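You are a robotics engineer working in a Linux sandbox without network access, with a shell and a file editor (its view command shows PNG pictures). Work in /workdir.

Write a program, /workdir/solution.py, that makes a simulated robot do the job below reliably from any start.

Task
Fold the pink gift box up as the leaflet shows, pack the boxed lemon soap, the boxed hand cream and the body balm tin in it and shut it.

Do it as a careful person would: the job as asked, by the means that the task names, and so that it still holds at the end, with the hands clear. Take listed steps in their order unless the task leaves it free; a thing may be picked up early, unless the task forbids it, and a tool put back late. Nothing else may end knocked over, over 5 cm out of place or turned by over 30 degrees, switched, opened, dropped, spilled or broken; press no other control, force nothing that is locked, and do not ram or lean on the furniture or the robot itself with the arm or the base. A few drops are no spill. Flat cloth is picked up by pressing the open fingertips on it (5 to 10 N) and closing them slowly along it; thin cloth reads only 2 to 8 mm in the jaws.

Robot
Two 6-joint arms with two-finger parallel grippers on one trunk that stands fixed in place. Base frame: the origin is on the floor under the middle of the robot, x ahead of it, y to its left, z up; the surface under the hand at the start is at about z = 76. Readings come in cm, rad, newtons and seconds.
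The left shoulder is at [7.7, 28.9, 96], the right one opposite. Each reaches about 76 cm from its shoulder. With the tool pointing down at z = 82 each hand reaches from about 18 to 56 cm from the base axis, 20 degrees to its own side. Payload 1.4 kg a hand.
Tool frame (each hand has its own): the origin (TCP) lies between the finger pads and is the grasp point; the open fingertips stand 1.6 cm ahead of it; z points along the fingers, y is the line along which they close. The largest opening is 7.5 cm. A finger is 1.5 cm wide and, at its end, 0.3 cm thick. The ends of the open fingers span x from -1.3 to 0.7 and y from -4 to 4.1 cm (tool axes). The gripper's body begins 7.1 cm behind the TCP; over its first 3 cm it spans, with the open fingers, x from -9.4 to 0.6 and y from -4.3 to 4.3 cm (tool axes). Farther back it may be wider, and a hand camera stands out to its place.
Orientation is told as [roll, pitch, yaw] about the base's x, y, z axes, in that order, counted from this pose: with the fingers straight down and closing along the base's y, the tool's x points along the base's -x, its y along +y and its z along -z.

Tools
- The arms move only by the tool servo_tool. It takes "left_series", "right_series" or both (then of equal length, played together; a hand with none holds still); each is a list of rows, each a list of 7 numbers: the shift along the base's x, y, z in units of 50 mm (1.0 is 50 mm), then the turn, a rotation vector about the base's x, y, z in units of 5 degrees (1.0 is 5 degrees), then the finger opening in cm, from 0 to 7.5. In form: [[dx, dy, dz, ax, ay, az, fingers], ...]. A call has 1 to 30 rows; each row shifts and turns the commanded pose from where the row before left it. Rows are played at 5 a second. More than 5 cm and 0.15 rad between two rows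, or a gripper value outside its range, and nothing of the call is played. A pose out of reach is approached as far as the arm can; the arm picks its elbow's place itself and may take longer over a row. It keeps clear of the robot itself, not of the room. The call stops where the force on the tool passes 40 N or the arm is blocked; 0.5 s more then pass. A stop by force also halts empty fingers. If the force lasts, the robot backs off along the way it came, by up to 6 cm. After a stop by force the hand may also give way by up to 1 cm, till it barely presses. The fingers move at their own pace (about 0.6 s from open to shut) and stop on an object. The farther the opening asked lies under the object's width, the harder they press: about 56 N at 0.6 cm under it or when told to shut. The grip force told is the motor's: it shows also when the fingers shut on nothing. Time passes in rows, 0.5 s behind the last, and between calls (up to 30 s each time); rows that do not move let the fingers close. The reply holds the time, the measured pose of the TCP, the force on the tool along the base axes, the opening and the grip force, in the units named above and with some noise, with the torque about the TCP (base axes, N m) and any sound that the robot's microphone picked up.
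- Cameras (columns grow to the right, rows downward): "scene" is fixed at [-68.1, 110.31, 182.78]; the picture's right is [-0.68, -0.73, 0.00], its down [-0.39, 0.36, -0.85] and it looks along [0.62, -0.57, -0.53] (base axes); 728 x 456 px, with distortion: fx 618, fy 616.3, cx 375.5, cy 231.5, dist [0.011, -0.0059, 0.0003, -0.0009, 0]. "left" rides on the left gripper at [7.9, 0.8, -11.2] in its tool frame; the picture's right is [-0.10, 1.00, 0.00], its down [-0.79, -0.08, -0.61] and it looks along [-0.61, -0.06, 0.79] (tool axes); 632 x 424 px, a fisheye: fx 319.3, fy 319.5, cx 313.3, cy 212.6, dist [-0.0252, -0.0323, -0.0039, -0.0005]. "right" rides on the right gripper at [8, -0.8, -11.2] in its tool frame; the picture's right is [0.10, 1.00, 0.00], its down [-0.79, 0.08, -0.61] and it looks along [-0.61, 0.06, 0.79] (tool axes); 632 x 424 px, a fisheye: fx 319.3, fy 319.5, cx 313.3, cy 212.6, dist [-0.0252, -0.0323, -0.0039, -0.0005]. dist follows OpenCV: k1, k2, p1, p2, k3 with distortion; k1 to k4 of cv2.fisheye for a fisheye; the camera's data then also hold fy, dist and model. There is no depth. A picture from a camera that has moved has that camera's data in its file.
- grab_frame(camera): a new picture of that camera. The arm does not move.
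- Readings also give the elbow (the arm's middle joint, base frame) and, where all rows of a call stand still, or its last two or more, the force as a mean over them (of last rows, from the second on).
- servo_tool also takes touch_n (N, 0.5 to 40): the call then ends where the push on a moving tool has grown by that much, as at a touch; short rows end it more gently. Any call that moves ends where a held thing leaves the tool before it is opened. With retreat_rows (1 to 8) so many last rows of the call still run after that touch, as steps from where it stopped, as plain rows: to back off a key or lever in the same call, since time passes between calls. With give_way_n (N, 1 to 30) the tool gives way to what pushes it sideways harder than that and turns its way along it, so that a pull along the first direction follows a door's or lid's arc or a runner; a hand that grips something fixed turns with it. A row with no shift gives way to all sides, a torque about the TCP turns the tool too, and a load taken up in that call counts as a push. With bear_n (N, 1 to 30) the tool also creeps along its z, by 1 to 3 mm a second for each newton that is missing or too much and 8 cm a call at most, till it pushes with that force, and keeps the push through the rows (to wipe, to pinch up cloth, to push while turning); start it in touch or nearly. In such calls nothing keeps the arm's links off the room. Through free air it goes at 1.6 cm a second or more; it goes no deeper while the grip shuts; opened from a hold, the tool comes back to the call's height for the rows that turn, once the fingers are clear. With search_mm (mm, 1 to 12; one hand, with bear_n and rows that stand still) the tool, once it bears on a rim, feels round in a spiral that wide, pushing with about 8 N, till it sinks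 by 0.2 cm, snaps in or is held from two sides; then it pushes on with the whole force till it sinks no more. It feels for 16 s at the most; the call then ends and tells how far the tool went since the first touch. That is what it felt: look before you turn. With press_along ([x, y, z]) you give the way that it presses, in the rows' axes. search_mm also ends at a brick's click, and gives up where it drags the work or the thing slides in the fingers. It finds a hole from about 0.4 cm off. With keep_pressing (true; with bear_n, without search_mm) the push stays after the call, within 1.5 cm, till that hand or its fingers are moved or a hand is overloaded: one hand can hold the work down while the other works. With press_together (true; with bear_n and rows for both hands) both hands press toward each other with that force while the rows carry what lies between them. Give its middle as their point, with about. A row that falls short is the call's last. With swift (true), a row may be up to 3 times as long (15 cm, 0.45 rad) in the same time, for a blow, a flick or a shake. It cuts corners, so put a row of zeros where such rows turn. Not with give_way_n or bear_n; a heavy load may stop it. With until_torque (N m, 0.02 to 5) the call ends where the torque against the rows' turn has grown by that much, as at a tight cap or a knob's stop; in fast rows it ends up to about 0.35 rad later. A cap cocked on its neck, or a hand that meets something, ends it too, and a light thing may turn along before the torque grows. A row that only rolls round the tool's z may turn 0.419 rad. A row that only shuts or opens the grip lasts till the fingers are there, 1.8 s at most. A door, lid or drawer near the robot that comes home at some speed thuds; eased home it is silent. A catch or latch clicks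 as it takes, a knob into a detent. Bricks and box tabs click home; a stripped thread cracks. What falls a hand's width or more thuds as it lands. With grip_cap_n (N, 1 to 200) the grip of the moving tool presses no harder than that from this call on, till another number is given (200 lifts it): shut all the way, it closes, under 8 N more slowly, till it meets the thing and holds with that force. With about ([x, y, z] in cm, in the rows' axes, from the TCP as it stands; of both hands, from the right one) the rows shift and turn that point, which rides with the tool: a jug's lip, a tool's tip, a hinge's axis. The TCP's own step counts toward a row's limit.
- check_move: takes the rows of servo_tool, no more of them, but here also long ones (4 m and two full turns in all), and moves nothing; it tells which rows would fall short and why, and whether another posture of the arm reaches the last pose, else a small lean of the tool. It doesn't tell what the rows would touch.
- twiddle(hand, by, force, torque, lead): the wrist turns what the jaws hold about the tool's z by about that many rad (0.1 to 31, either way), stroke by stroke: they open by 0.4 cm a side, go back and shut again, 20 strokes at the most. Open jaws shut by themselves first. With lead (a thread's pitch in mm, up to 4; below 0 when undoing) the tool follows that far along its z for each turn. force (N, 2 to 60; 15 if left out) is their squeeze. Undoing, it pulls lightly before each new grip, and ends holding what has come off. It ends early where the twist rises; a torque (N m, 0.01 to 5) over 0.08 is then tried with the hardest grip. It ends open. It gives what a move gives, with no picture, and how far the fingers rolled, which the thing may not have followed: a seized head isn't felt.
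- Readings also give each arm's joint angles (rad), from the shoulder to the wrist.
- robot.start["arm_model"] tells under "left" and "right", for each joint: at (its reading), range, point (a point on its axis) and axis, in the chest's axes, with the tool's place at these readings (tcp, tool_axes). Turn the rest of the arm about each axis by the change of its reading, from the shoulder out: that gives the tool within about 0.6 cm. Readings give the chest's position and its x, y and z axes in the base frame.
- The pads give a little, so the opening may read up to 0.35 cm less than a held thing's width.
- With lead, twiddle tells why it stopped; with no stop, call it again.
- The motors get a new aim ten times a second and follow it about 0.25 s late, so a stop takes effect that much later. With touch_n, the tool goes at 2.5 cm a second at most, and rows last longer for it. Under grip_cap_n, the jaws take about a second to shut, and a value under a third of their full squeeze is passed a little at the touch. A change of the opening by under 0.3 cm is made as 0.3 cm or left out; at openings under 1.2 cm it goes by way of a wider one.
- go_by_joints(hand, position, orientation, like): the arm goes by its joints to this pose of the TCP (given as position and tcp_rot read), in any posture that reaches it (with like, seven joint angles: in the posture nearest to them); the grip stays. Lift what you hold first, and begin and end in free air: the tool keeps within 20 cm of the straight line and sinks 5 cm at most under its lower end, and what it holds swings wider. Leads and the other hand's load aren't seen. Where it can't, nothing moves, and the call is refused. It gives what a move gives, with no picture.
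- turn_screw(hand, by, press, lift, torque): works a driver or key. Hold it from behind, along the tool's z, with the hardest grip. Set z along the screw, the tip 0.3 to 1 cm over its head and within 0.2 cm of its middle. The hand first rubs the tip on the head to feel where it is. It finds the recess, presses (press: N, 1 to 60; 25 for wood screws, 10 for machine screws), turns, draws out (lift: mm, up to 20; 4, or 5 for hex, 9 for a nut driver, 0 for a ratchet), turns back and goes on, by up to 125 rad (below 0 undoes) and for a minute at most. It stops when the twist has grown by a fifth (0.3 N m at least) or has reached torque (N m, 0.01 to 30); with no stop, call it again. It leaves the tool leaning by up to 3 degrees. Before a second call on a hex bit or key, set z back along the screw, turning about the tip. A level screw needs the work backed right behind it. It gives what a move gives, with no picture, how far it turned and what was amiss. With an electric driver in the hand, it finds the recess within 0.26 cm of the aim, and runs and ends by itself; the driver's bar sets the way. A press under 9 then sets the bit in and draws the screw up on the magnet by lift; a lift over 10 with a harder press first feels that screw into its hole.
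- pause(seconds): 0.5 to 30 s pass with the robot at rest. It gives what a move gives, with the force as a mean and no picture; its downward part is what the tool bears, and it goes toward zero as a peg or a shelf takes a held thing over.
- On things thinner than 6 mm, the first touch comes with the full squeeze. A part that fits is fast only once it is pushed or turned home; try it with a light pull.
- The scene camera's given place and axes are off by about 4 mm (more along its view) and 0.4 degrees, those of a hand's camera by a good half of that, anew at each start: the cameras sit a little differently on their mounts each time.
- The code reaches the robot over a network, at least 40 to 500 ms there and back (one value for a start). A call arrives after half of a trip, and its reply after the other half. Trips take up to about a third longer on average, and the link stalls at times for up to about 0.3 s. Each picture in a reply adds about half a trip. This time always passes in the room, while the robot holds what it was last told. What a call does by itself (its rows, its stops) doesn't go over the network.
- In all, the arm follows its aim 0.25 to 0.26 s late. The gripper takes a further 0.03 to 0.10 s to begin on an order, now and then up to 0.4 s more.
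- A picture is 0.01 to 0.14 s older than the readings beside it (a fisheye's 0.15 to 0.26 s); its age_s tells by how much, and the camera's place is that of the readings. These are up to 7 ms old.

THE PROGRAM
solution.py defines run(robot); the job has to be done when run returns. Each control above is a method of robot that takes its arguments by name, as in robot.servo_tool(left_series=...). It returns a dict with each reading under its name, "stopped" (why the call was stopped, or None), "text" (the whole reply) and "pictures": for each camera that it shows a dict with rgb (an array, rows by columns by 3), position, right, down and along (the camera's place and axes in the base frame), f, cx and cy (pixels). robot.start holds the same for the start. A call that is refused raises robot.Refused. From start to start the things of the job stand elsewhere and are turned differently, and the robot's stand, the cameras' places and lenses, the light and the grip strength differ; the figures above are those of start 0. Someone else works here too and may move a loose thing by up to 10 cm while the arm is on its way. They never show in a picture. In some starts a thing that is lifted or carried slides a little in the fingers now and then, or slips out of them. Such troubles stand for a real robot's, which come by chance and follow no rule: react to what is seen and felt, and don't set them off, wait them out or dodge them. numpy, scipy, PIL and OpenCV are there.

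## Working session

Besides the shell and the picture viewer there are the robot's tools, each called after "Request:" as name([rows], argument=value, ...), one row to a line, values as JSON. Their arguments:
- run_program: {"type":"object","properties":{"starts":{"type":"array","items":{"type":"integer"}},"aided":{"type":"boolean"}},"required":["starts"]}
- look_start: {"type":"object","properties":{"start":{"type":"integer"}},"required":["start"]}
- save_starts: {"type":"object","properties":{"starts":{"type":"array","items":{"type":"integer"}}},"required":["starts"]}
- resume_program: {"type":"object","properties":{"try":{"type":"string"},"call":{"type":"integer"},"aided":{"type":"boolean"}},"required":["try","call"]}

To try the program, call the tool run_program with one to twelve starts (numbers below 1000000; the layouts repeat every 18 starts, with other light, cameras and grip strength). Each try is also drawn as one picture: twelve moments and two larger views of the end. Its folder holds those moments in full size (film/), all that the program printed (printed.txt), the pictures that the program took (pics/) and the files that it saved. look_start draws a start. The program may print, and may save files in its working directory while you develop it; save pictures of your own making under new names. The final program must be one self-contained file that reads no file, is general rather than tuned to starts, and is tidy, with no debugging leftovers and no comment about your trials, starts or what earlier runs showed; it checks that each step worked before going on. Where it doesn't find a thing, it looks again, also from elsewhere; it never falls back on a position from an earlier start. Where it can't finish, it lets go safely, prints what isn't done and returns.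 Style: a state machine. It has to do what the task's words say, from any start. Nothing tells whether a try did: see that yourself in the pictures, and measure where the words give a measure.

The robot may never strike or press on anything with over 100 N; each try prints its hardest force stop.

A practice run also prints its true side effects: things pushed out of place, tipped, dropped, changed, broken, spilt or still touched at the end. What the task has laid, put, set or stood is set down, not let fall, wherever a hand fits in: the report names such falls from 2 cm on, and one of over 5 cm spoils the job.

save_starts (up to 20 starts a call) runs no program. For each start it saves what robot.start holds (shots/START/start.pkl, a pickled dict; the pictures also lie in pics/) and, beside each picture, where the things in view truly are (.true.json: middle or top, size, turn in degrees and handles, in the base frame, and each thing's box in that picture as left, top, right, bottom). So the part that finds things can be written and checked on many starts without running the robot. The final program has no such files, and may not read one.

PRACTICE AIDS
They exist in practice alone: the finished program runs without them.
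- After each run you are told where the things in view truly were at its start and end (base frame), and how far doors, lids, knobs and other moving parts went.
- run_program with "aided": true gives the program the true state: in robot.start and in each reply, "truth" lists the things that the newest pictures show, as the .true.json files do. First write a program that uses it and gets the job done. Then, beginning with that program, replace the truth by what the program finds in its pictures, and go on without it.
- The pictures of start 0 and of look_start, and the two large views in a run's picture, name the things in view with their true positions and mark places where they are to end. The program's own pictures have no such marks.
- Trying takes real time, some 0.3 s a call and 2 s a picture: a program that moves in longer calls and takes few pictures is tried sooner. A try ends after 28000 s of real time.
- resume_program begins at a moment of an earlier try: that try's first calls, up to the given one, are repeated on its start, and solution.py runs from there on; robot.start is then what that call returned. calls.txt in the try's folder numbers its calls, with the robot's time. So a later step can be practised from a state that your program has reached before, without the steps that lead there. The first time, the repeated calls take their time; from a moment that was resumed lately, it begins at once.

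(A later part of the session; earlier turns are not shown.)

```bash
cd /workdir; cat src/c_world.py; cat dev/shim.py; cat dev/build.sh; cat dev/off.py
```

```text
# ---------------------------------------------------------------- the leaflet and the goods

DRAWINGS = ((-14.8, 5.5, 3.2), (-2.3, 5.2, 3.6), (12.8, 4.6, 3.4), (-14.8, 14.5, 2), (-4.7, 14.3, 2), (6, 14, 2.2),
            (15.8, 14, 2.3), (-14.8, 23.2, 1.8), (-5, 23.2, 1.8), (5.3, 23.2, 1.8), (15.3, 23.6, 2))


def on_easel(spots):
    """Points of the leaflet (across, up its slope) from the middle of its easel."""
    return np.c_[.48 * spots[:, 1] - 9.65, -spots[:, 0], .88 * spots[:, 1]]


def find_leaflet(views):
    """Balls that cover the leaflet and the foot of its easel, found by its pink drawings; None if it is not seen."""
    spots = grid(np.arange(-20, 20.1, 1), np.arange(1, 28, 1.14))
    outside = np.min([norm(spots - (a, b), axis=1) - r for a, b, r in DRAWINGS], axis=0)
    weights = (outside < 0) / (outside < 0).sum() - (outside > 2) / (outside > 2).sum()
    pose, score = search(views, on_easel(spots), weights, vec(44, 50, 0), (18, 22, rad(30)))
    if score < .4:
        return None
    points = np.vstack([on_easel(grid(np.linspace(-21, 21, 22), np.linspace(0, 30, 16))),
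                        grid(np.linspace(-9.6, 9.6, 11), [-21], [0])])
    return balls(points @ rz(pose[2]).T + vec(*pose[:2], TABLE), .8)


class Good(NamedTuple):
    """A thing to pack: its size, the hues and least saturation of its coloured part, and where that part begins."""
    name: str
    size: tuple
    hues: tuple
    saturation: float
    coloured_from: float = 0.

    @property
    def round(self):
        return self.size[0] == self.size[1]

    def placed(self, points, pose):
        """Its points for a pose: x, y and z of its foot as if it lay flat, its turn, and then any pitch and roll."""
        half = self.size[2] / 2 * UP
        return (points - half) @ attitude(pose).T + half + pose[:3]

    def outline(self, pose, lowest=0.):
        """Points along its upper and lower rim."""
        rim = CIRCLE if self.round else grid((-1, 0, 1), (-1, 0, 1), [0])
        return self.placed(np.vstack([rim * self.size / 2 + z * UP for z in (lowest, self.size[2])]), pose)

    def balls(self, pose):
        across = (np.linspace(-s / 2 + 1, s / 2 - 1, int(s / 1.2)) for s in self.size[:2])
        points = grid(*across, [self.size[2] - 1])
        return balls(self.placed(points[norm(points[:, :2], axis=1) < (1.8 if self.round else 9)], pose), 1.1)


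def attitude(pose):
    return rz(pose[3]) @ ry(pose[4]) @ rx(pose[5]) if is_tipped(pose) else rz(pose[3])


def is_tipped(pose):
    return len(pose) > 4


CREAM = Good('hand cream', (11.5, 3, 2.6), (85, 170), .17)
SOAP = Good('lemon soap', (7.5, 4.8, 2.6), (37, 62), .45)
TIN = Good('body balm tin', (5.2, 5.2, 2.4), (195, 235), .28, 1.4)
GOODS = (CREAM, TIN, SOAP)
CIRCLE = np.array([polar(U, V, a) for a in range(0, 360, 10)])
COMPASS = CIRCLE[:, :2]
MOST_MISFIT = .37


class Patch(NamedTuple):
    """A patch of colour in a view: how far it reaches in each direction in which its end is seen."""
    view: View
    middle: np.ndarray
    directions: np.ndarray
    reach: np.ndarray


def patches(view, good):
    """The patches of a good's colour, each without and with the paler pixels that a glare may have made."""
    hue, saturation, value = np.moveaxis(cv2.cvtColor(cv2.GaussianBlur(view.rgb, (0, 0), .7), cv2.COLOR_RGB2HSV), 2, 0)
    hued = (hue > good.hues[0]) & (hue < good.hues[1]) & (value > 22)
    plain, pale = hued & (saturation > good.saturation), hued & (value > 120) & (saturation > good.saturation / 5)
    found = []
    for mask in (plain, plain | pale):
        mask = cv2.morphologyEx(mask.astype(np.uint8), cv2.MORPH_OPEN, np.ones((2, 2), np.uint8), anchor=(0, 0))
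        labels = cv2.connectedComponents(cv2.morphologyEx(mask, cv2.MORPH_CLOSE, np.ones((7, 7), np.uint8)))[1]
        for label in np.flatnonzero(np.bincount(labels[plain & (labels > 0)]) >= 45):
            pixels = np.argwhere(labels == label)[:, ::-1]
            along = pixels @ COMPASS.T
            seen = read(view.clear, pixels[along.argmax(0)] + 2 * COMPASS, 0) > 0
            found.append(Patch(view, pixels.mean(0), COMPASS[seen], along.max(0)[seen] + .5))
    return [patch for patch in found if len(patch.reach) >= 16]


def misfits(pose, good, seen):
    """How far (cm) a good at some pose reaches beyond these patches, in each of their directions."""
    points = good.outline(pose, good.coloured_from)
    return np.concatenate([((p.view.project(points) @ p.directions.T).max(0) - p.reach)
                           * norm(pose[:3] - p.view.position) / p.view.picture['f'] for p in seen])


def best_fit(good, seen, starts, height, pull):
    """The pose that fills the patches best, with its foot within some heights, and its misfit."""
    limits = np.outer((-1, 1), (np.inf,) * 4 + (1.7,) * (len(starts[0]) - 4))
    limits[:, 2] = height
    fits = [least_squares(lambda pose: np.r_[misfits(pose, good, seen), pull * (pose[2] - start[2])], start,
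                          bounds=limits, loss='soft_l1', f_scale=.3, max_nfev=20) for start in starts]
    pose = min(fits, key=lambda fit: fit.cost).x
    return pose, np.sqrt(np.mean(misfits(pose, good, seen) ** 2))


def fit_good(good, seen, start, height):
    """Fit a good that lies flat, with its foot at about some height."""
    starts = [vec(*start[:2], height, a) for a in rad([0] if good.round else [0, 60, 120])]
    return best_fit(good, seen, starts, (height - .8, height + .5), 2)


def fit_fallen(good, seen, start):
    """Fit a good that may lie anyhow; if it is about level, the pose is that of a flat one."""
    on_table = fit_good(good, seen, start, TABLE + .3)
    if on_table[1] < MOST_MISFIT:
        return on_table
    angles = rad(grid((0, 60, 120), (-35, 0, 35, 85), (0, 70)))
    pose, misfit = best_fit(good, seen, [vec(*start[:2], TABLE + 1.5, *a) for a in angles], (TABLE - .4, TABLE + 6), 0)
    if good is CREAM:
        pose[5] = wrap(4 * pose[5]) / 4
    level = abs(pose[4]) < .15 and abs(pose[5]) < (1 if good is CREAM else .2)
    return (pose[:4] if level else pose), misfit


def find_good(good, views, around, radius, height=None):
    """The pose of a good near some place, or None; unless the height at which it lies is known, that takes two views."""
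    def spot(patch):
        return patch.view.floor_point(patch.middle, (height or TABLE + 1) + .8 * good.size[2])

    def fit(seen, start):
        return fit_good(good, seen, start, height) if height else fit_fallen(good, seen, start)

    seen = [patch for view in views for patch in patches(view, good) if norm(spot(patch)[:2] - around[:2]) < radius]
    fits = [(*fit([patch], spot(patch)), patch) for patch in seen]
    fits = [(pose, misfit, patch) for pose, misfit, patch in fits if misfit < MOST_MISFIT]
    if not fits:
        return None
    best = min(fits, key=lambda fit: fit[1] + .01 * norm(fit[0][:2] - around[:2]) + .005 * norm(fit[0][:3] - fit[2].view.position))[0]
    same = {patch.view: patch for pose, _, patch in sorted(fits, key=lambda fit: -fit[1])
            if norm(pose[:2] - best[:2]) < (3 if height else 5) and patch.view.locate}
    if len(same) > 1:
        return fit(list(same.values()), best)[0]
    return best if height else None


# ================================================================ DEV SHIM
import pickle, base64, sys, time
np.set_printoptions(precision=2, suppress=True, linewidth=200)
NM = lambda n: {'lid flap': 'flap'}.get(n, n).replace('right', 'near').replace('left', 'far').replace('lid wing', 'wing')
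AB = lambda n: ''.join({'near': 'N', 'far': 'F'}.get(w, w[0]) for w in n.split())
class Tap:
    def __init__(s, r, n=0, T=None):
        s._r = r; s.n = n; s.start = r.start; s.T = T or {}; s.Refused = r.Refused; s.log = []; s.t = 0; s.note(r.start); s.fresh = set()
    def note(s, r):
        s.t = r.get('time', s.t); s.fresh = set()
        for t in r.get('truth') or []:
            k = NM(t['name'][14:]) if t['name'].startswith('pink') else t['name']; s.T[k] = t; s.fresh.add(k)
        f = [norm(r.get(h + '_contact_force', [0])) for h in HANDS]
        if max(f) > 32: print('  FORCE', s.n, np.round(f))
        if r.get('stopped'): print('  TEXT', s.n, r['stopped'][:75], [r[h + '_grip_width'] for h in HANDS], np.round(f))
        for l in r.get('text', '').split('\n'):
            if l.startswith('stopped'): continue
            if any(k in l for k in ('heard', 'out of reach', 'leant', 'stopped in', 'left the', 'slip')) and s.n: print('  TEXT', s.n, l[:150])
    def __getattr__(s, k):
        def call(**kw):
            s.n += 1; r = getattr(s._r, k)(**kw)
            if k != 'check_move': s.note(r)
            return r
        return call
def true_pose(tap):
    t = tap.T.get('')
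    if t is None: return None
    p = np.r_[t['centre'][:2], wrap(rad(t['yaw'] - 180))]
    p[:2] -= (rz(p[2]) @ tilted(t['tilt'], ZERO))[:2]
    return p
def angles(tap):
    return ' '.join(f"{AB(n)}{tap.T[n]['now']:.0f}" + '?' * (n not in tap.fresh) for n in BLANK.names[1:] if n in tap.T and abs(tap.T[n]['now']) >= 1)
def errors(bot):
    tap = bot.robot; p = true_pose(tap)
    if p is None: return str((bot.belief.state[:3] * [1, 1, 57.3]).round(1)) + ' ' + ' '.join(f'{AB(n)}{bot.box[n]:.0f}' for n in BLANK.names[1:] if abs(bot.box[n]) > 2)
    return 'e' + str(((bot.belief.state[:3] - p) * [1, 1, 57.3]).round(1)) + '?' * ('' not in tap.fresh) + ' ' + ' '.join(f"{AB(n)}{bot.box[n]:.0f}/{tap.T[n]['now']:.0f}" for n in BLANK.names[1:] if n in tap.fresh and abs(bot.box[n] - tap.T[n]['now']) > 3)
def tell(arm, tag, pad=ZERO):
    bot = arm.bot; at, R = arm.pose(pad); p = true_pose(bot.robot)
    print(' ', tag, arm.name[0], at.round(1), 'F', (bot.box.axes.T @ arm.force).round().astype(int), 'g%.1f' % arm.width, angles(bot.robot), '' if p is None else (p * [1, 1, 57.3]).round(1))
def plain(o):
    if isinstance(o, Belief): return ('B', o.__dict__)
    return o
class Pick(pickle.Pickler):
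    def persistent_id(s, o): return ('S', o.name) if isinstance(o, State) else ('G', GOODS.index(o)) if isinstance(o, Good) else ('P', tuple(o)) if isinstance(o, Goal) else None
class Unpick(pickle.Unpickler):
    def persistent_load(s, p): return State[p[1]] if p[0] == 'S' else Goal(*p[1]) if p[0] == 'P' else GOODS[p[1]]
import io
def dumps(o): b = io.BytesIO(); Pick(b).dump(o); return b.getvalue()
def loads(b): return Unpick(io.BytesIO(b)).load()
def dump(job):
    bot = job.bot; skip = ('robot', 'bot', 'belief', 'left', 'right', 'arms', 'states')
    f = lambda o: {k: v for k, v in o.__dict__.items() if k not in skip}
    return dumps(dict(job=f(job), bot=f(bot), belief=f(bot.belief), arms=[f(a) for a in bot.arms], n=bot.robot.n, T=bot.robot.T, t=bot.robot.t))
def undump(data, robot):
    d = loads(data); job = Job.__new__(Job); bot = job.bot = Bot.__new__(Bot); bot.belief = Belief()
    bot.left, bot.right = bot.arms = Arm.__new__(Arm), Arm.__new__(Arm); bot.robot = robot and Tap(robot, d['n'], d['T'])
    for o, v in zip((job, bot, bot.belief, *bot.arms), (d['job'], d['bot'], d['belief'], *d['arms'])): o.__dict__.update(v)
    for a in bot.arms: a.bot = bot
    job.__dict__.setdefault('moves', 0); [a.__dict__.setdefault('grasp', TRAY_GRASP) for a in bot.arms]
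    return job
JOB = [None]
def mark(name):
    tap = JOB[0].bot.robot; open(f'm{tap.n}.pkl', 'wb').write(dump(JOB[0])); p = true_pose(tap)
    print(f'## {name} @{tap.n} t{tap.t:.0f}', angles(tap), '' if p is None else (p * [1, 1, 57.3]).round(1), [a.width for a in JOB[0].bot.arms] * (name == 'RECOVER'))
_look, _view = Bot.look, Bot.view
def view(self, camera, picture=None):
    v = _view(self, camera, picture); v.call = 0 if picture else self.robot.n; return v
def look(self, view, *guesses, **kw):
    before = dump(JOB[0]); fit = _look(self, view, *guesses, **kw)
    self.robot.log.append(dict(call=view.call, camera=view.camera, state=before, guesses=guesses, fresh=self.robot.fresh, pic={k: v for k, v in view.picture.items() if k != 'rgb'}))
    print(f'  look@{view.call} {view.camera[0]} {fit.found[0]:.0f}/{fit.expected[0]:.0f} s{fit.surprise:.0f}' + ' BAD' * (not fit.sound), errors(self)); return fit
Bot.look, Bot.view = look, view
_shows = Fit.shows
def shows(self, name):
    i = BLANK.names.index(name); T = JOB[0].bot.robot.T; r = _shows(self, name)
    print(f"  ? {AB(name)} {self.found[i]:.0f}/{self.expected[i]:.0f} sd{self.belief.spread(name):.1f} {self.belief.box[name]:.0f}/{T[name]['now'] if name in T else np.nan:.0f}" + ' UNSEEN' * (not r)); return r
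Fit.shows = shows
BLOB = None
MOCK = False
STOP = None
class Halt(BaseException): pass
def traced(f):
    @functools.wraps(f)
    def g(first, *a, **k):
        bot = getattr(first, 'bot', first)
        if isinstance(bot, Rehearsal): return f(first, *a, **k)
        print(f'> {f.__name__}', *[x.name if hasattr(x, 'name') else np.round(x * [1, 1, 57.3] if f.__name__ in ('carry_box', 'hold_tray') else x, 1) if isinstance(x, np.ndarray) else x for x in a if not isinstance(x, Grasp)], f'@{bot.robot.n} t{bot.robot.t:.0f}')
        r = f(first, *a, **k); p = true_pose(bot.robot); print('  =', angles(bot.robot), '' if p is None else (p * [1, 1, 57.3]).round(1)); return r
    return g
for _n in 'drag_blank carry_box loosen_far_side loosen_near_side lift_side crease_side turn_ear loosen_front prefold_front roll_front click_front level_wall_top hold_tray raise_lid fold_wing fold_flap shut_lid lid_stays_shut pack_good draw_nearer slide_free'.split():
    if _n in globals(): globals()[_n] = traced(globals()[_n])
def staged(name):
    f = getattr(Job, name)
    def g(self):
        if self.state.name == STOP: mark(STOP); raise Halt
        if getattr(self, 'marked', None) != self.state: self.marked = self.state; mark(self.state.name)
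        else: open(f'm{self.bot.robot.n}.pkl', 'wb').write(dump(self))
        return f(self)
    setattr(Job, name, g)
for _n in 'survey raise_sides turn_ears fold_front raise_back turn_wings turn_flap pack shut recover'.split(): staged(_n)
_note = Job.note_good
def note_good(self, good, pose):
    t = [v for k, v in self.bot.robot.T.items() if good.name in k]
    print('  good', good.name, None if pose is None else np.r_[pose[:3], deg(pose[3:])].round(1), *([t[0]['centre'], t[0]['yaw'], t[0]['tilt']] if t else [])); return _note(self, good, pose)
Job.note_good = note_good
_leaf = find_leaflet
def find_leaflet(views):
    r = _leaf(views); print('  leaflet', None if r is None else (r[-11, :2].round(1), r[0, :2].round(1))); return r
def run(robot):
    if BLOB:
        key = lambda d: abs(loads(d).get('t', 0) - robot.start.get('time', 0))
        job = undump(min(map(base64.b64decode, BLOB), key=key), robot)
    else: job = Job(Tap(robot))
    JOB[0] = job; t0 = time.time(); so = sys.stdout
    if not MOCK: sys.stdout = open('log.txt', 'w', buffering=1)
    try: (globals().get('main') or Job.run)(job)
    except Halt: pass
    except Exception:
        if MOCK: raise
        import traceback; traceback.print_exc(file=sys.stdout); print(traceback.format_exc()[-300:], file=so)
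    finally:
        pickle.dump(job.bot.robot.log, open('looks.pkl', 'wb')); open('end.pkl', 'wb').write(dump(job)); print('END', job.state.name, 'calls', job.bot.robot.n, 'sim %.0f real %.0f' % (job.bot.robot.t, time.time() - t0), angles(job.bot.robot)); sys.stdout = so
_take = Bot.take
TAKES = []
def take(self, reply):
    before = [(a.order.copy(), a.give.copy()) for a in self.arms]
    r = _take(self, reply)
    TAKES.append(dict(n=self.robot.n, t=reply.get('time'), short=r, stopped=reply['stopped'], pause='mean force' in reply['text'], before=before,
                      arms=[dict(name=a.name, order=a.order.copy(), give=a.give.copy(), joints=a.joints.copy(), force=a.force, moment=np.array(reply.get(a.name + '_moment', ZERO)), width=a.width, q7=reply.get(a.name + '_joint angles')) for a in self.arms]))
    return r
Bot.take = take
_run = run
def run(robot):
    try: _run(robot)
    finally: pickle.dump(TAKES, open('takes.pkl', 'wb'))
_chk = Arm.check_order
def check_order(self, tolerance):
    before = self.order; off = tool_step(self.name, self.joints, self.order)[0]; _chk(self, tolerance)
    if self.order is not before: print('  TEXT', self.bot.robot.n, 'resync', self.name, off.round(1), tolerance)
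Arm.check_order = check_order
#!/bin/bash
# build.sh [STOP=STATE] [RUN_startN:CALL ...] [files.py ...] : solution = src + shim + files
cd /workdir/dev; B=""; S=""; F=""
for a in "$@"; do case $a in STOP=*) S="STOP = '${a#STOP=}'";; *:*) B="$B b'$(base64 -w0 ../runs/${a%:*}/m${a#*:}.pkl)',";; *) F="$F $a";; esac; done
cat ../src/*.py shim.py $F > ../solution.py; echo "$S" >> ../solution.py; [ -n "$B" ] && echo "BLOB = [$B]" >> ../solution.py; python3 -m py_compile ../solution.py && echo built
"""offline replay of logged looks"""
import glob,os,json
exec(''.join(open(f).read() for f in sorted(glob.glob('/workdir/src/*.py'))+['/workdir/dev/shim.py']))
Bot.look,Bot.view=_look,_view
Fit.shows=_shows; Job.note_good=_note; find_leaflet=_leaf
def tile(ims,cols,path='/tmp/a.png',scale=1):
    ims=[cv2.resize(i,None,fx=scale,fy=scale,interpolation=cv2.INTER_AREA if scale<1 else cv2.INTER_CUBIC) for i in ims]
    h=max(i.shape[0] for i in ims); w=max(i.shape[1] for i in ims); rows=-(-len(ims)//cols); o=np.zeros((rows*h,cols*w,3),np.uint8)
    for k,i in enumerate(ims): o[k//cols*h:k//cols*h+i.shape[0],k%cols*w:k%cols*w+i.shape[1]]=i
    cv2.imwrite(path,o[...,::-1])
def folder(n,s=None): return sorted(glob.glob(f'/workdir/runs/{n:03d}_start{"*" if s is None else s}'))[0]
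def looks(n,s=None):
    d=folder(n,s); L=pickle.load(open(d+'/looks.pkl','rb')); files=sorted(glob.glob(d+'/pics/*.png'),key=lambda f:int(os.path.basename(f).split('_')[0])); J={}
    for f in files:
        j=json.load(open(f[:-4]+'.json')); J[f]=j
    for e in L:
        c=[f for f in files if f.endswith(e['camera']+'.png') and np.allclose(J[f]['position'],e['pic']['position'],atol=.011) and abs(J[f].get('age_s',0)-e['pic'].get('age_s',0))<1e-3]
        e['file']=c[0] if c else None
    return [e for e in L if e['file']]
def revive(e):
    job=undump(e['state'],None); pic=dict(e['pic'],rgb=cv2.imread(e['file'])[...,::-1].copy()); b=copy.deepcopy(job.bot.belief)
    v=job.bot.view(e['camera'],pic); job.bot.belief=b; v.place(b.state); e['T']=loads(e['state'])['T']; return job,v
def truth_box(T,default=None,fresh=None):
    st=np.zeros(BOX_SIZE) if default is None else default.state.copy()
    for n,t in T.items():
        if 'now' in t and n in BLANK.names: st[crease_index(n)]=rad(t['now'])
    st[:3]=*T['']['centre'][:2],wrap(rad(T['']['yaw']-180)); x0=st[:3].copy()
    P=[(BLANK.names.index(n or 'base'),t['centre']) for n,t in T.items() if n in ('','front wall','wall top','back wall','lid','near side','far side') and (fresh is None or n in fresh or n=='')]
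    def f(x):
        st[:3]=x; st[3]=rad(T['']['tilt']); R,t=Box(st).frames()
        return np.concatenate([(R[i]@np.r_[(lambda o:(o.min(0)+o.max(0))/2)(BLANK.panels[BLANK.names[i]][3]),0]+t[i]-c)[:2] for i,c in P]+[[(x[2]-x0[2])*3]])
    f(least_squares(f,x0).x); return Box(st)
def draw(v,belief,text=''):
    v.place(belief.state); im=v.picture['rgb'].copy(); im[v.clear==0]//=2; E=Edges(v,belief.box)
    if len(E.point):
        sh,f=find_edges(v,E.pixel,E.normal,np.full(len(E.point),3.),E.strip,E.lined)
        for p,f,g,l in zip(E.pixel,f,f&(abs(sh)<1.5),E.lined): cv2.circle(im,(int(p[0]*8),int(p[1]*8)),12,(0,255,255*int(l)) if g else (255,255,0) if f else (255,0,0),-1,cv2.LINE_AA,3)
    cv2.putText(im,text,(5,20),0,.6,(255,255,0),2); return im
```

```bash
cd /workdir; cat src/c_vision.py
```

```text
# ---------------------------------------------------------------- pictures

def camera_pose(picture):
    a, _, b = np.linalg.svd(np.array([picture['right'], picture['down'], picture['along']]).T)
    return np.array(picture['position'], float), a @ b


def white_balance(picture):
    """Channel gains that make the light, colourless surfaces of a picture grey."""
    rgb = cv2.blur(picture['rgb'], (5, 5)).reshape(-1, 3) + 1.
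    grey = rgb[(np.ptp(rgb, axis=1) < .2 * rgb.max(1)) & (rgb.min(1) > 70) & (rgb.max(1) < 245)]
    return 1 / np.median(grey / grey.mean(1, keepdims=True), axis=0) if len(grey) > 500 else np.ones(3)


def ramp(value, low, high):
    return np.clip((value - low) / (high - low), 0, 1)


class View:
    """A picture with its camera's pose, its colour channels and what the robot hides of it."""

    def __init__(self, camera, picture, gains, hiding, locate=None):
        self.camera, self.picture, self.hiding, self.locate = camera, picture, hiding, locate
        self.position, self.axes = camera_pose(picture)
        self.rgb = picture['rgb'].astype(np.float32) * gains.astype(np.float32)
        self.light = self.rgb.sum(2) + 15
        self.red = self.rgb[..., 0] - self.rgb[..., 1]
        blue = cv2.GaussianBlur(self.rgb[..., 2] - self.rgb[..., 1], (0, 0), 1) / self.light
        self.pink = ramp(self.red / self.light, .035, .075) * ramp(blue, -.05, -.02)
        self.clear = np.zeros(self.light.shape, np.uint8)
        self.clear[3:-3, 3:-3] = 1

    def place(self, state):
        if self.locate:
            self.position, self.axes = self.locate(state[PART[self.camera]])

    def pose_slopes(self, state):
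        """How the camera shifts and turns with each of its errors."""
        errors = state[PART[self.camera]]
        poses = [self.locate(errors + step) for step in 1e-4 * np.eye(len(errors))]
        return np.array([np.r_[p - self.position, rotvec(R @ self.axes.T)] for p, R in poses]).T / 1e-4

    def blank_out(self, tip, R, opening):
        """Leave out the fisheye's dark corners and the hand that carries it."""
        rows, columns = np.indices(self.clear.shape)
        self.clear[np.hypot(columns - self.picture['cx'], rows - self.picture['cy']) > .98 * self.picture['f']] = 0
        finger = ([(-.54, 0, 0), (.67, 0, 0), (.67, .27, 0), (-2.8, 0, -3), (.9, .66, -3)],
                  [(-2.8, 0, -3), (.9, 0, -3), (.9, .66, -3), (-9, 0, -6.5), (1, 2, -6.5), (1, 0, -8), (1, 2, -8)])
        parts = [(np.array(p) + opening / 2 * V) * [1, s, 1] for p in finger for s in (-1, 1)]
        parts.append(np.array([(x, y, z) for x in (-9, .7) for y in (-4.8, 0, 4.8) for z in (-7.5, -14)]))
        mask = np.zeros_like(self.clear)
        for part in parts:
            cv2.fillConvexPoly(mask, cv2.convexHull(self.project(part @ R.T + tip).astype(np.int32)), 1)
        self.clear[cv2.dilate(mask, np.ones((11, 11), np.uint8)) > 0] = 0

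    def project(self, points):
        return project(self.picture, (points - self.position) @ self.axes)

    def floor_point(self, pixel, height):
        """The point at this height that shows at a pixel."""
        x, y = (pixel - [self.picture['cx'], self.picture['cy']]) / self.picture['f']
        ray = self.axes @ vec(x, y, np.hypot(x, y) / np.tan(np.hypot(x, y) + 1e-9) if self.locate else 1)
        return self.position + ray * (height - self.position[2]) / min(ray[2], -.05)

    def slope(self, points, normals):
        """How fast each point's picture moves along its normal as the point moves along x, y, z."""
        at = self.project(points)
        return np.stack([((self.project(points + .01 * d) - at) * normals).sum(1) * 100 for d in np.eye(3)], 1)

    def sees(self, points):
        """Whether points are in the picture, with no part of the robot before them."""
        rays = points - self.position
        seen = (read(self.clear, self.project(points), 0) > 0) & (unit(rays) @ self.axes[:, 2] > .4)
        near, far = (np.sort((PLATE - self.position)[:, None] / (rays + 1e-9), axis=0)[k] for k in (0, 1))
        seen &= np.maximum(near.max(1), 0) > np.minimum(far.min(1), 1)
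        for ball in self.hiding:
            middle = ball[:3] - self.position
            along = np.clip(rays @ middle / (rays ** 2).sum(1), 0, 1)
            seen &= norm(along[:, None] * rays - middle, axis=1) > ball[3]
        return seen


def project(picture, points):
    """Pixels of points given in the camera's axes."""
    k, (x, y, z) = picture['dist'], np.moveaxis(points, -1, 0)
    if picture['model'] == 'fisheye':
        r = np.maximum(np.hypot(x, y), 1e-9)
        angle = np.arctan2(r, z)
        t = np.minimum(angle, 1.25) ** 2
        gain = angle * (1 + t * (k[0] + t * (k[1] + t * (k[2] + t * k[3])))) / r
        x, y = x * gain, y * gain
    else:
        x, y = x / np.maximum(z, 1e-3), y / np.maximum(z, 1e-3)
        t = np.minimum(x * x + y * y, 2)
        gain = 1 + t * (k[0] + t * (k[1] + t * k[4]))
        x, y = (x * gain + 2 * k[2] * x * y + k[3] * (t + 2 * x * x),
                y * gain + 2 * k[3] * x * y + k[2] * (t + 2 * y * y))
    return np.stack([picture['cx'] + picture['f'] * x, picture['cy'] + picture['fy'] * y], -1)


def read(channel, pixels, order=1):
    return map_coordinates(channel, [pixels[..., 1], pixels[..., 0]], order=order)


def search(views, points, weights, around, spans):
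    """The x, y and turn within these spans at which a thing's points (z from the table) are the pinkest."""
    reach = np.ceil(np.abs(points[:, :2]).max() * 1.42 + max(spans[:2]))
    across = np.arange(-reach, reach + 1)
    levels, level = np.unique(np.round(points[:, 2]), return_inverse=True)
    space = np.stack(np.meshgrid(across + around[0], across + around[1], levels + TABLE, indexing='ij'), -1)
    cells = space.reshape(-1, 3)
    votes = sum((2 * read(v.pink, v.project(cells)) - 1) * v.sees(cells) for v in views).reshape(space.shape[:3])
    shifts = np.array(list(itertools.product(*(range(-int(s), int(s) + 1) for s in spans[:2]))))
    found = []
    for angle in around[2] + np.arange(-spans[2], spans[2] + .01, rad(3)):
        at = np.round((points @ rz(angle).T)[:, :2] + reach).astype(int) + shifts[:, None]
        scores = votes[at[..., 0], at[..., 1], level] @ weights
        found.append((scores.max() / np.abs(weights).sum(), *(around[:2] + shifts[scores.argmax()]), angle))
    score, *pose = max(found)
    return np.array(pose), score


def window_means(profiles, start, stop):
    """Means of each profile from start to stop (in samples, one pair a profile), about every sample."""
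    sums = np.c_[np.zeros(len(profiles)), np.cumsum(profiles, 1)]
    at = np.arange(profiles.shape[1])[None]
    a, b = (np.clip(at + np.reshape(k, (-1, 1)), 0, profiles.shape[1]) + np.zeros((len(profiles), 1), int)
            for k in (start, np.add(stop, 1)))
    return (np.take_along_axis(sums, b, 1) - np.take_along_axis(sums, a, 1)) / np.maximum(b - a, 1)


def centroid_near(weights, offsets, best, reach):
    weights = np.maximum(weights, 0) * (np.abs(offsets - offsets[best][:, None]) <= reach)
    return (weights * offsets).sum(1) / (weights.sum(1) + 1e-9)


def find_edges(view, pixels, normals, ranges, strips, lined):
    """Shift along each normal to where the pink ends or, if lined, to the grey strip of a cut edge."""
    offsets = np.arange(-np.ceil(ranges.max()) - 9, np.ceil(ranges.max()) + 9.1, .5)
    spots = pixels[:, None] + offsets[:, None] * normals[:, None]
    pink, red, light = read(view.pink, spots), read(view.red, spots), read(view.light, spots)
    half = np.clip(np.round(strips).astype(int), 1, 8)
    before, after = window_means(pink, -10, -2), window_means(pink, 2, 10)
    step = (before - after) * (window_means(light, 2 * half + 2, 2 * half + 8) > .6 * window_means(light, -10, -2))
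    tint = red / (light + 1)
    flanks = np.minimum(window_means(tint, -half - 6, -half - 2), window_means(tint, half + 2, half + 6))
    groove = (flanks - window_means(tint, -half, half)) / np.maximum(flanks, .08) * (flanks > .065)
    score = np.where(lined[:, None], groove * 2.5, step)
    score *= (window_means(read(view.clear, spots, 0), -10, 10) > .99) & (np.abs(offsets) <= ranges[:, None])
    best = (np.minimum(score, 1.2) * (1 - .25 * (offsets / ranges[:, None]) ** 2)).argmax(1)
    rows = np.arange(len(best))
    shift = np.where(lined, centroid_near(flanks[rows, best][:, None] - tint, offsets, best, half[:, None] / 2 + 1),
                     centroid_near(-np.gradient(red, axis=1), offsets, best, 2.5))
    return shift, score[rows, best] > .6


class Edges:
    """The rims of the card that a view should show: as an outline, or as a cut edge before more card."""

    def __init__(self, view, box):
        R, t = frames = box.frames()
        panel, cut = BLANK.rim_panel, BLANK.rim_cut
        point = np.einsum('nij,nj->ni', R[panel], BLANK.rim) + t[panel]
        out, face = np.einsum('nij,nj->ni', R[panel], BLANK.rim_out), R[panel, :, 2]
        along, ray, distance = np.cross(face, out), unit(point - view.position), norm(point - view.position, axis=1)
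        across = np.cross(along, ray)
        fine = norm(across, axis=1) > .3
        across = unit(across) * np.where((across * out).sum(1) < 0, -1, 1)[:, None]
        pixel = distance / view.picture['f']
        strip = np.abs((face * across).sum(1)) * 2 * HALF_CARD / pixel * cut * ((out * ray).sum(1) < 0)
        hits = first_hits(frames, view.position, point)
        hits[np.arange(len(point)), panel] = np.inf
        bare = hits.min(1) > 1 - np.where(cut, .05, .35) / distance
        depth = [first_hits(frames, view.position, point + ((k + np.sign(k) * strip / 2) * pixel)[:, None] * across).min(1)
                 for k in (-5, 3, 7)]
        card = np.isfinite(depth)
        lined = card[0] & card[1] & (strip > 1) & (depth[1] > 1 + .8 / distance)
        roofed = first_hits(frames, box.place + 500 * UP, point - 2 * unit(ray * (U + V))).min(1) < .999
        shaded = roofed & ~cut & (point[:, 2] < TABLE + .5)
        keep = fine & bare & ~shaded & (lined | card[0] & ~card[1] & ~card[2]) & view.sees(point)
        shift = np.where(cut[:, None], -np.sign((face * ray).sum(1))[:, None] * face, across)
        self.point = point = (point + HALF_CARD * shift * ~lined[:, None])[keep]
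        self.strip, self.lined, self.carried = strip[keep], lined[keep], BLANK.carried[panel[keep]]
        self.pixel = view.project(point)
        tangent, outward = (view.project(point + .02 * way[keep]) - self.pixel for way in (along, across))
        self.normal = unit(tangent[:, ::-1] * [1, -1] + 1e-12)
        self.normal *= np.sign((self.normal * outward).sum(1))[:, None]
        pivots = np.einsum('pij,pj->pi', R, BLANK.crease) + t
        swing = np.cross(np.einsum('pij,pj->pi', R, BLANK.axis), point[:, None] - pivots)
        swing[:, 0] = np.cross(-box.axes[:, 0], point - box.world(FRONT_EDGE))
        self.motion = np.concatenate([np.broadcast_to([U, V], (len(point), 2, 3)), np.cross(UP, point - box.place)[:, None],
                                      swing * self.carried[..., None]], 1)

    def slopes(self, view, state):
        """How far each edge moves in the picture with each number of the belief."""
        slope, J = view.slope(self.point, self.normal), np.zeros((len(self.point), len(state)))
        J[:, :BOX_SIZE] = np.einsum('nkj,nj->nk', self.motion, slope)
        J[:, PART[view.camera]] = np.c_[-slope, np.cross(slope, self.point - view.position)] @ view.pose_slopes(state)
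        return J


EDGE_NOISE = 1.5


class Fit:
    """A belief brought up to date with the edges that one view shows."""

    def __init__(self, view, prior):
        self.belief = belief = copy.deepcopy(prior)
        self.found = self.expected = np.zeros(len(BLANK.names))
        stiffness = np.linalg.inv(prior.cov)
        for scale in (1, 1, .6, .35, .2, .1, 0, 0):
            view.place(belief.state)
            edges = Edges(view, belief.box)
            if len(edges.point) < 15:
                break
            J = edges.slopes(view, belief.state)
            ranges = np.clip(2 * np.sqrt(np.abs((J @ (scale ** 2 * prior.cov + belief.cov) * J).sum(1))), 3, 45)
            shift, found = find_edges(view, edges.pixel, edges.normal, ranges, edges.strip, edges.lined)
            step = np.zeros(len(stiffness))
            for width in (1, .5, .25, .15, .1):
                weight = found / (1 + ((shift - J @ step) / np.maximum(width * ranges, .8)) ** 2) ** 2 / EDGE_NOISE ** 2
                information = (J.T * weight) @ J + stiffness
                step = np.linalg.solve(information, (J.T * weight) @ shift - stiffness @ (belief.state - prior.state))
            belief.state, belief.cov = belief.state + step, np.linalg.inv(information)
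            good = found & (np.abs(shift - J @ step) < 1.5)
            self.found, self.expected = good @ edges.carried, edges.carried.sum(0)
        self.surprise = (belief.state - prior.state) @ stiffness @ (belief.state - prior.state)
        self.share = self.found[0] / max(self.expected[0], 1)
        self.score = self.found[0] - .7 * (self.expected[0] - self.found[0]) - self.surprise / 2
        self.sound = self.found[0] >= 20 and self.share > .55 and self.surprise < 60

    def shows(self, name):
        """Whether the edges of one panel were found."""
        i = BLANK.names.index(name)
        return self.sound and self.found[i] >= max(5, .45 * self.expected[i])


def fit_seat(pictures, seat):
    """The error of a hand camera's seat and its covariance, from the edges of the open fingers."""
    points, tangents, outs = [], [], []
    for mirror in (vec(1, 1, 1), vec(1, -1, 1)):
        for a, b, out, spots in (((.667, 4.02, -.13), (.854, 4.41, -3.16), V, np.linspace(.1, 1, 10)),
                                 ((-.544, 3.75, -.13), (-2.78, 3.75, -3.16), -U, np.linspace(.08, 1, 10)),
                                 ((.667, 3.75, -.13), (.667, 4.02, -.13), UP, (.35, .5, .65)),
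                                 ((.667, 3.75, -.13), (-.544, 3.75, -.13), UP, (.3, .5, .7))):
            a, b = mirror * a, mirror * b
            points += [a + t * (b - a) for t in spots]
            tangents, outs = tangents + [unit(b - a)] * len(spots), outs + [mirror * out] * len(spots)
    points, error, spread = np.array(points), np.zeros(6), ARM_SPREAD[SEAT]
    greys = [picture['rgb'].astype(np.float32).mean(2) for picture in pictures]

    def pixels(error, shift=ZERO):
        return project(pictures[0], (points + shift - seat[0] - error[:3]) @ turn(error[3:]) @ seat[1])

    for reach in (20, 14, 9, 6, 4, 4):
        at, offsets = pixels(error), np.arange(-reach, reach + .01, .25)
        normal = unit((pixels(error, .05 * np.array(tangents)) - at)[:, ::-1] * [1, -1])
        normal *= np.sign(((pixels(error, .05 * np.array(outs)) - at) * normal).sum(1))[:, None]
        profile = np.mean([read(grey, at[:, None] + offsets[:, None] * normal[:, None]) for grey in greys], 0)
        rise = np.maximum(profile[:, 4:] - profile[:, :-4], 0) ** 2
        seen = at + centroid_near(rise, offsets[2:-2], rise.argmax(1), 1.5)[:, None] * normal
        fit = least_squares(lambda e: np.r_[((pixels(e) - seen) * normal).sum(1) / .3, e / spread], error,
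                            loss='soft_l1', x_scale=spread)
        error = fit.x
    return error, np.linalg.inv(fit.jac.T @ fit.jac)
```

```bash
cd /workdir; awk '/## PACK/,/## LID/' runs/107_start107/log.txt | cut -c1-170; echo ======; awk '/## PACK/,0' runs/107_start90/log.txt | cut -c1-170 | head -50
```

```text
## PACK @513 t955 fw90 wt82 iw97 bw36 f53 Fs89 Ffe90 Fbe86 Fw89? Ns91 Nfe90 Nbe87 Nw88? [32.7 -1.  -3. ] []
  look@516 r 84/142 s9 e[-0.  -0.1  1. ] 
  good hand cream [ 62.3 -15.2  76.9 101.6] [61.8, -15.4, 78.3] -79.0 0
> pack_good hand cream [ 62.3 -15.2  76.9   1.8] @516 t966
  look@524 r 78/115 s6 e[-0.  -0.1  0.7] wt74/82 Nfe86/90
  = fw90 wt82 iw97 bw36 f53? Fs89 Ffe90 Fbe86 Fw89 Ns91 Nfe90 Nbe87 Nw88? [32.7 -1.  -3. ]
  look@532 r 55/110 s3 BAD e[-0.  -0.1  0.7] wt74/82 iw94/97 Nfe86/90
  good hand cream [37.6 -1.2 76.2 88.4] [37.7, -1.4, 77.6] -92.0 0
  look@534 r 20/47 s7 BAD e[-0.  -0.1  0.7] wt74/82 iw94/97 Nfe86/90
  good body balm tin [ 64.4 -28.2  76.8 -13. ] [63.9, -27.7, 78.2] -81.0 0
> pack_good body balm tin [ 64.4 -28.2  76.8  -0.2] @534 t993
  look@545 r 125/135 s4 e[-0.1 -0.2  0.5] wt74/82 iw94/97 Nfe86/90
  = fw90 wt82 iw97 bw36 f53? Fs89 Ffe90 Fbe86 Fw89? Ns91 Nfe90 Nbe87 Nw88 [32.7 -1.  -3. ]
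  look@553 r 116/128 s22 e[-0.1 -0.1  0.5] wt74/82 iw94/97 Nfe86/90
  good body balm tin [29.9  1.8 76.3  3.3] [30.1, 1.7, 77.5] 94.0 0
  look@555 r 128/184 s5 e[ 2.  -0.3 -0.5] 
  good lemon soap None [59.6, -1.6, 78.3] -79.0 0
  look@557 r 65/177 s0 BAD e[ 2.  -0.3 -0.5] wt74/82 Nfe86/90
  look@559 r 59/122 s0 BAD e[ 2.  -0.3 -0.5] wt74/82 Nfe86/90
  look@561 r 58/61 s4 e[-0.8 -0.1  0.3] wt74/82 iw94/97 Nfe86/90
  good lemon soap [55.3 -1.8 78.7 31.9 68.4 27.5] [58.0, -1.9, 78.3] -77.0 0
> slide_free lemon soap [55.3 -1.8 78.7  0.6  1.2  0.5] @561 t1038
  = fw90 wt82 iw97 bw36 f53? Fs89 Ffe90 Fbe86 Fw89 Ns91? Nfe90 Nbe87? Nw88? [32.7 -1.  -3. ]
  look@571 r 49/130 s0 BAD e[-0.8 -0.1  0.3] wt74/82 Nfe86/90
  look@573 r 0/0 s0 BAD e[-0.8 -0.1  0.3] wt74/82 Nfe86/90
  look@575 r 65/68 s8 e[-0.5 -0.2  0.7] wt74/82 iw94/97 Nfe86/90
  good lemon soap [ 57.7  -2.1  76.5 102.8] [58.0, -1.9, 78.3] -77.0 0
  look@577 r 45/215 s5 BAD e[-0.5 -0.2  0.7] 
  good lemon soap [ 60.1  -1.7  77.  101.4] [58.0, -1.9, 78.3] -77.0 0
  look@579 r 100/119 s3 e[-0.5 -0.2  0.9] wt74/82
  look@581 r 63/89 s7 e[-0.5 -0.2  0.8] wt74/82
  look@583 r 51/61 s3 e[-0.6 -0.2  0.9] wt74/82 iw94/97 Nfe86/90
  good lemon soap [58.  -2.3 76.8 99.4] [58.0, -1.9, 78.3] -77.0 0
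  look@586 r 46/217 s4 BAD e[-0.6 -0.2  0.9] 
  good lemon soap [ 58.5  -1.9  76.8 101.9] [58.0, -1.9, 78.3] -77.0 0
> pack_good lemon soap [58.5 -1.9 76.8  1.8] @586 t1098
  look@595 r 161/207 s4 e[-0.5 -0.1  0.7] wt74/82 iw94/97 Nfe86/90
  = fw90 wt82 iw97 bw36 f53? Fs89 Ffe90? Fbe86 Fw89? Ns91 Nfe90 Nbe87 Nw88 [32.7 -1.  -3. ]
  look@603 r 172/202 s3 e[-0.5 -0.1  0.7] wt74/82 iw94/97 Nfe86/90
  good lemon soap [29.6 -4.9 76.2 -2.4] [29.9, -4.8, 77.6] -3.0 0
## LID @603 t1121 fw90 wt82 iw97 bw36 f53? Fs89 Ffe90? Fbe86 Fw89? Ns91 Nfe90 Nbe87 Nw88 [32.7 -1.  -3. ] []
======
## PACK @461 t906 fw90 wt80 iw99 bw39 f52 Fs89 Ffe90 Fbe87? Fw90? Ns91 Nfe90 Nbe88 Nw90? [32.9 -1.8 -3. ] []
> draw_nearer hand cream [68.7 -4.5 77.   1.5] @461 t906
  = fw90? wt80? iw99? bw39? f52? Fs89? Ffe90? Fbe87? Fw90? Ns91? Nfe90? Nbe88? Nw90? [32.9 -1.8 -3. ]
  look@472 r 36/37 s2 e[-0.1 -0.1  0.1] 
  good hand cream [61.9 -4.4 76.7 84.9] [61.7, -4.4, 77.3] 85.0 0
  look@475 r 86/103 s3 e[-0.1 -0.2  0. ] 
  good hand cream [61.5 -4.4 76.2 84.8] [61.7, -4.4, 77.3] 85.0 0
> pack_good hand cream [61.5 -4.4 76.2  1.5] @475 t938
  look@485 r 76/94 s5 e[-0.2 -0.1 -0.1] wt67/80 iw102/99 Nfe82/90
  = fw90 wt80 iw99 bw39 f52 Fs89 Ffe90? Fbe87 Fw90 Ns91? Nfe90 Nbe88? Nw90 [32.9 -1.8 -3. ]
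  look@492 r 64/98 s3 e[-0.1 -0.1 -0.1] wt67/80 iw102/99 Nfe82/90
  good hand cream [ 45.1 -26.2  76.2  87.2] [45.2, -26.5, 77.3] 87.0 0
  look@494 r 62/66 s7 e[-0.1 -0.   0.8] wt66/80 iw102/99 Nfe82/90
  good hand cream [ 45.3 -26.3  76.2  87.1] [43.3, -25.4, 77.3] 88.0 0
> pack_good hand cream [ 45.3 -26.3  76.2   1.5] @494 t966
Setback: the hand cream is not in the fingers.
## RECOVER @497 t973 fw90 wt80 iw99? bw36 f52 Fs89 Ffe90? Fbe87 Fw90 Ns91? Nfe90 Nbe88 Nw90 [32.8 -1.7 -5. ] [4.0, 0.0]
  look@506 l 187/212 s2 e[ 0.1  0.2 -0.7] wt66/80 iw102/99 f47/52 Ffe80/90 Ns95/91 Nfe79/90
  look@509 r 185/199 s2 e[ 0.1  0.2 -0.5] wt66/80 iw102/99 Ffe80/90 Ns95/91 Nfe79/90
## PACK @509 t999 fw90 wt80 iw99 bw36 f52? Fs89 Ffe90 Fbe87 Fw90? Ns91 Nfe90 Nbe88 Nw90? [32.8 -1.7 -5. ] []
  look@511 r 33/34 s3 e[ 0.1  0.1 -0.4] wt66/80 iw102/99 Ns95/91 Nfe79/90
  look@513 r 107/110 s4 e[ 0.1  0.  -0.4] wt67/80 iw102/99 Nfe79/90
  look@515 r 238/249 s5 e[ 0.1  0.1 -0.5] wt65/80 Nfe80/90
  good hand cream None [39.7, -23.3, 77.3] 89.0 0
  good hand cream None [39.7, -23.3, 77.3] 89.0 0
  look@519 r 121/150 s2 e[ 0.   0.1 -0.5] wt64/80 Ffe80/90 Nfe80/90
  good hand cream None [39.7, -23.3, 77.3] 89.0 0
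  look@522 l 80/92 s1 e[ 0.1  0.1 -0.5] wt64/80 iw102/99 Ffe80/90 Nfe80/90
  good hand cream None [39.7, -23.3, 77.3] 89.0 0
  look@525 r 118/119 s0 e[ 0.1  0.1 -0.4] wt64/80 iw102/99 Nfe80/90
  good hand cream None [39.7, -23.3, 77.3] 89.0 0
  look@528 l 61/73 s4 e[ 0.   0.1 -0.4] wt64/80 iw102/99 Ffe80/90 Nfe80/90
  good hand cream None [39.7, -23.3, 77.3] 89.0 0
  look@531 r 201/235 s1 e[ 0.   0.1 -0.4] wt62/80 iw102/99 Nfe80/90
  good hand cream None [39.7, -23.3, 77.3] 89.0 0
  look@534 l 129/152 s0 e[ 0.   0.1 -0.4] wt62/80 iw102/99 Ffe80/90 Nfe80/90
  good hand cream None [39.7, -23.3, 77.3] 89.0 0
  look@537 r 325/373 s2 e[ 0.   0.1 -0.4] wt61/80 Nfe80/90
  good hand cream None [39.7, -23.3, 77.3] 89.0 0
  look@540 l 296/317 s2 e[-0.   0.1 -0.4] wt61/80 iw102/99 Ffe80/90 Nfe80/90
  good hand cream None [39.7, -23.3, 77.3] 89.0 0
Setback: the hand cream is not seen.
## RECOVER @540 t1064 fw90 wt80 iw99 bw36? f52 Fs89 Ffe90 Fbe87? Fw90 Ns91 Nfe90 Nbe88 Nw90? [32.8 -1.7 -5. ] [0.0, 0.0]
  look@543 l 189/205 s0 e[ 0.1  0.1 -0.7] wt61/80 iw102/99 f49/52 Ffe81/90 Nfe81/90
  look@546 r 187/194 s1 e[ 0.   0.2 -0.6] wt61/80 iw102/99 Ffe81/90 Nfe81/90
## PACK @546 t1082 fw90 wt80 iw99 bw36 f52? Fs89 Ffe90 Fbe87 Fw90? Ns91 Nfe90 Nbe88 Nw90? [32.8 -1.7 -5. ] []
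  look@548 r 33/34 s2 e[ 0.1  0.2 -0.5] wt61/80 iw102/99 Nfe81/90
  look@550 r 107/108 s1 e[ 0.   0.1 -0.5] wt62/80 iw102/99 Nfe81/90
  look@552 r 194/204 s3 e[ 0.   0.1 -0.5] wt62/80 Nfe81/90
  good hand cream None [39.7, -23.3, 77.3] 89.0 0
```

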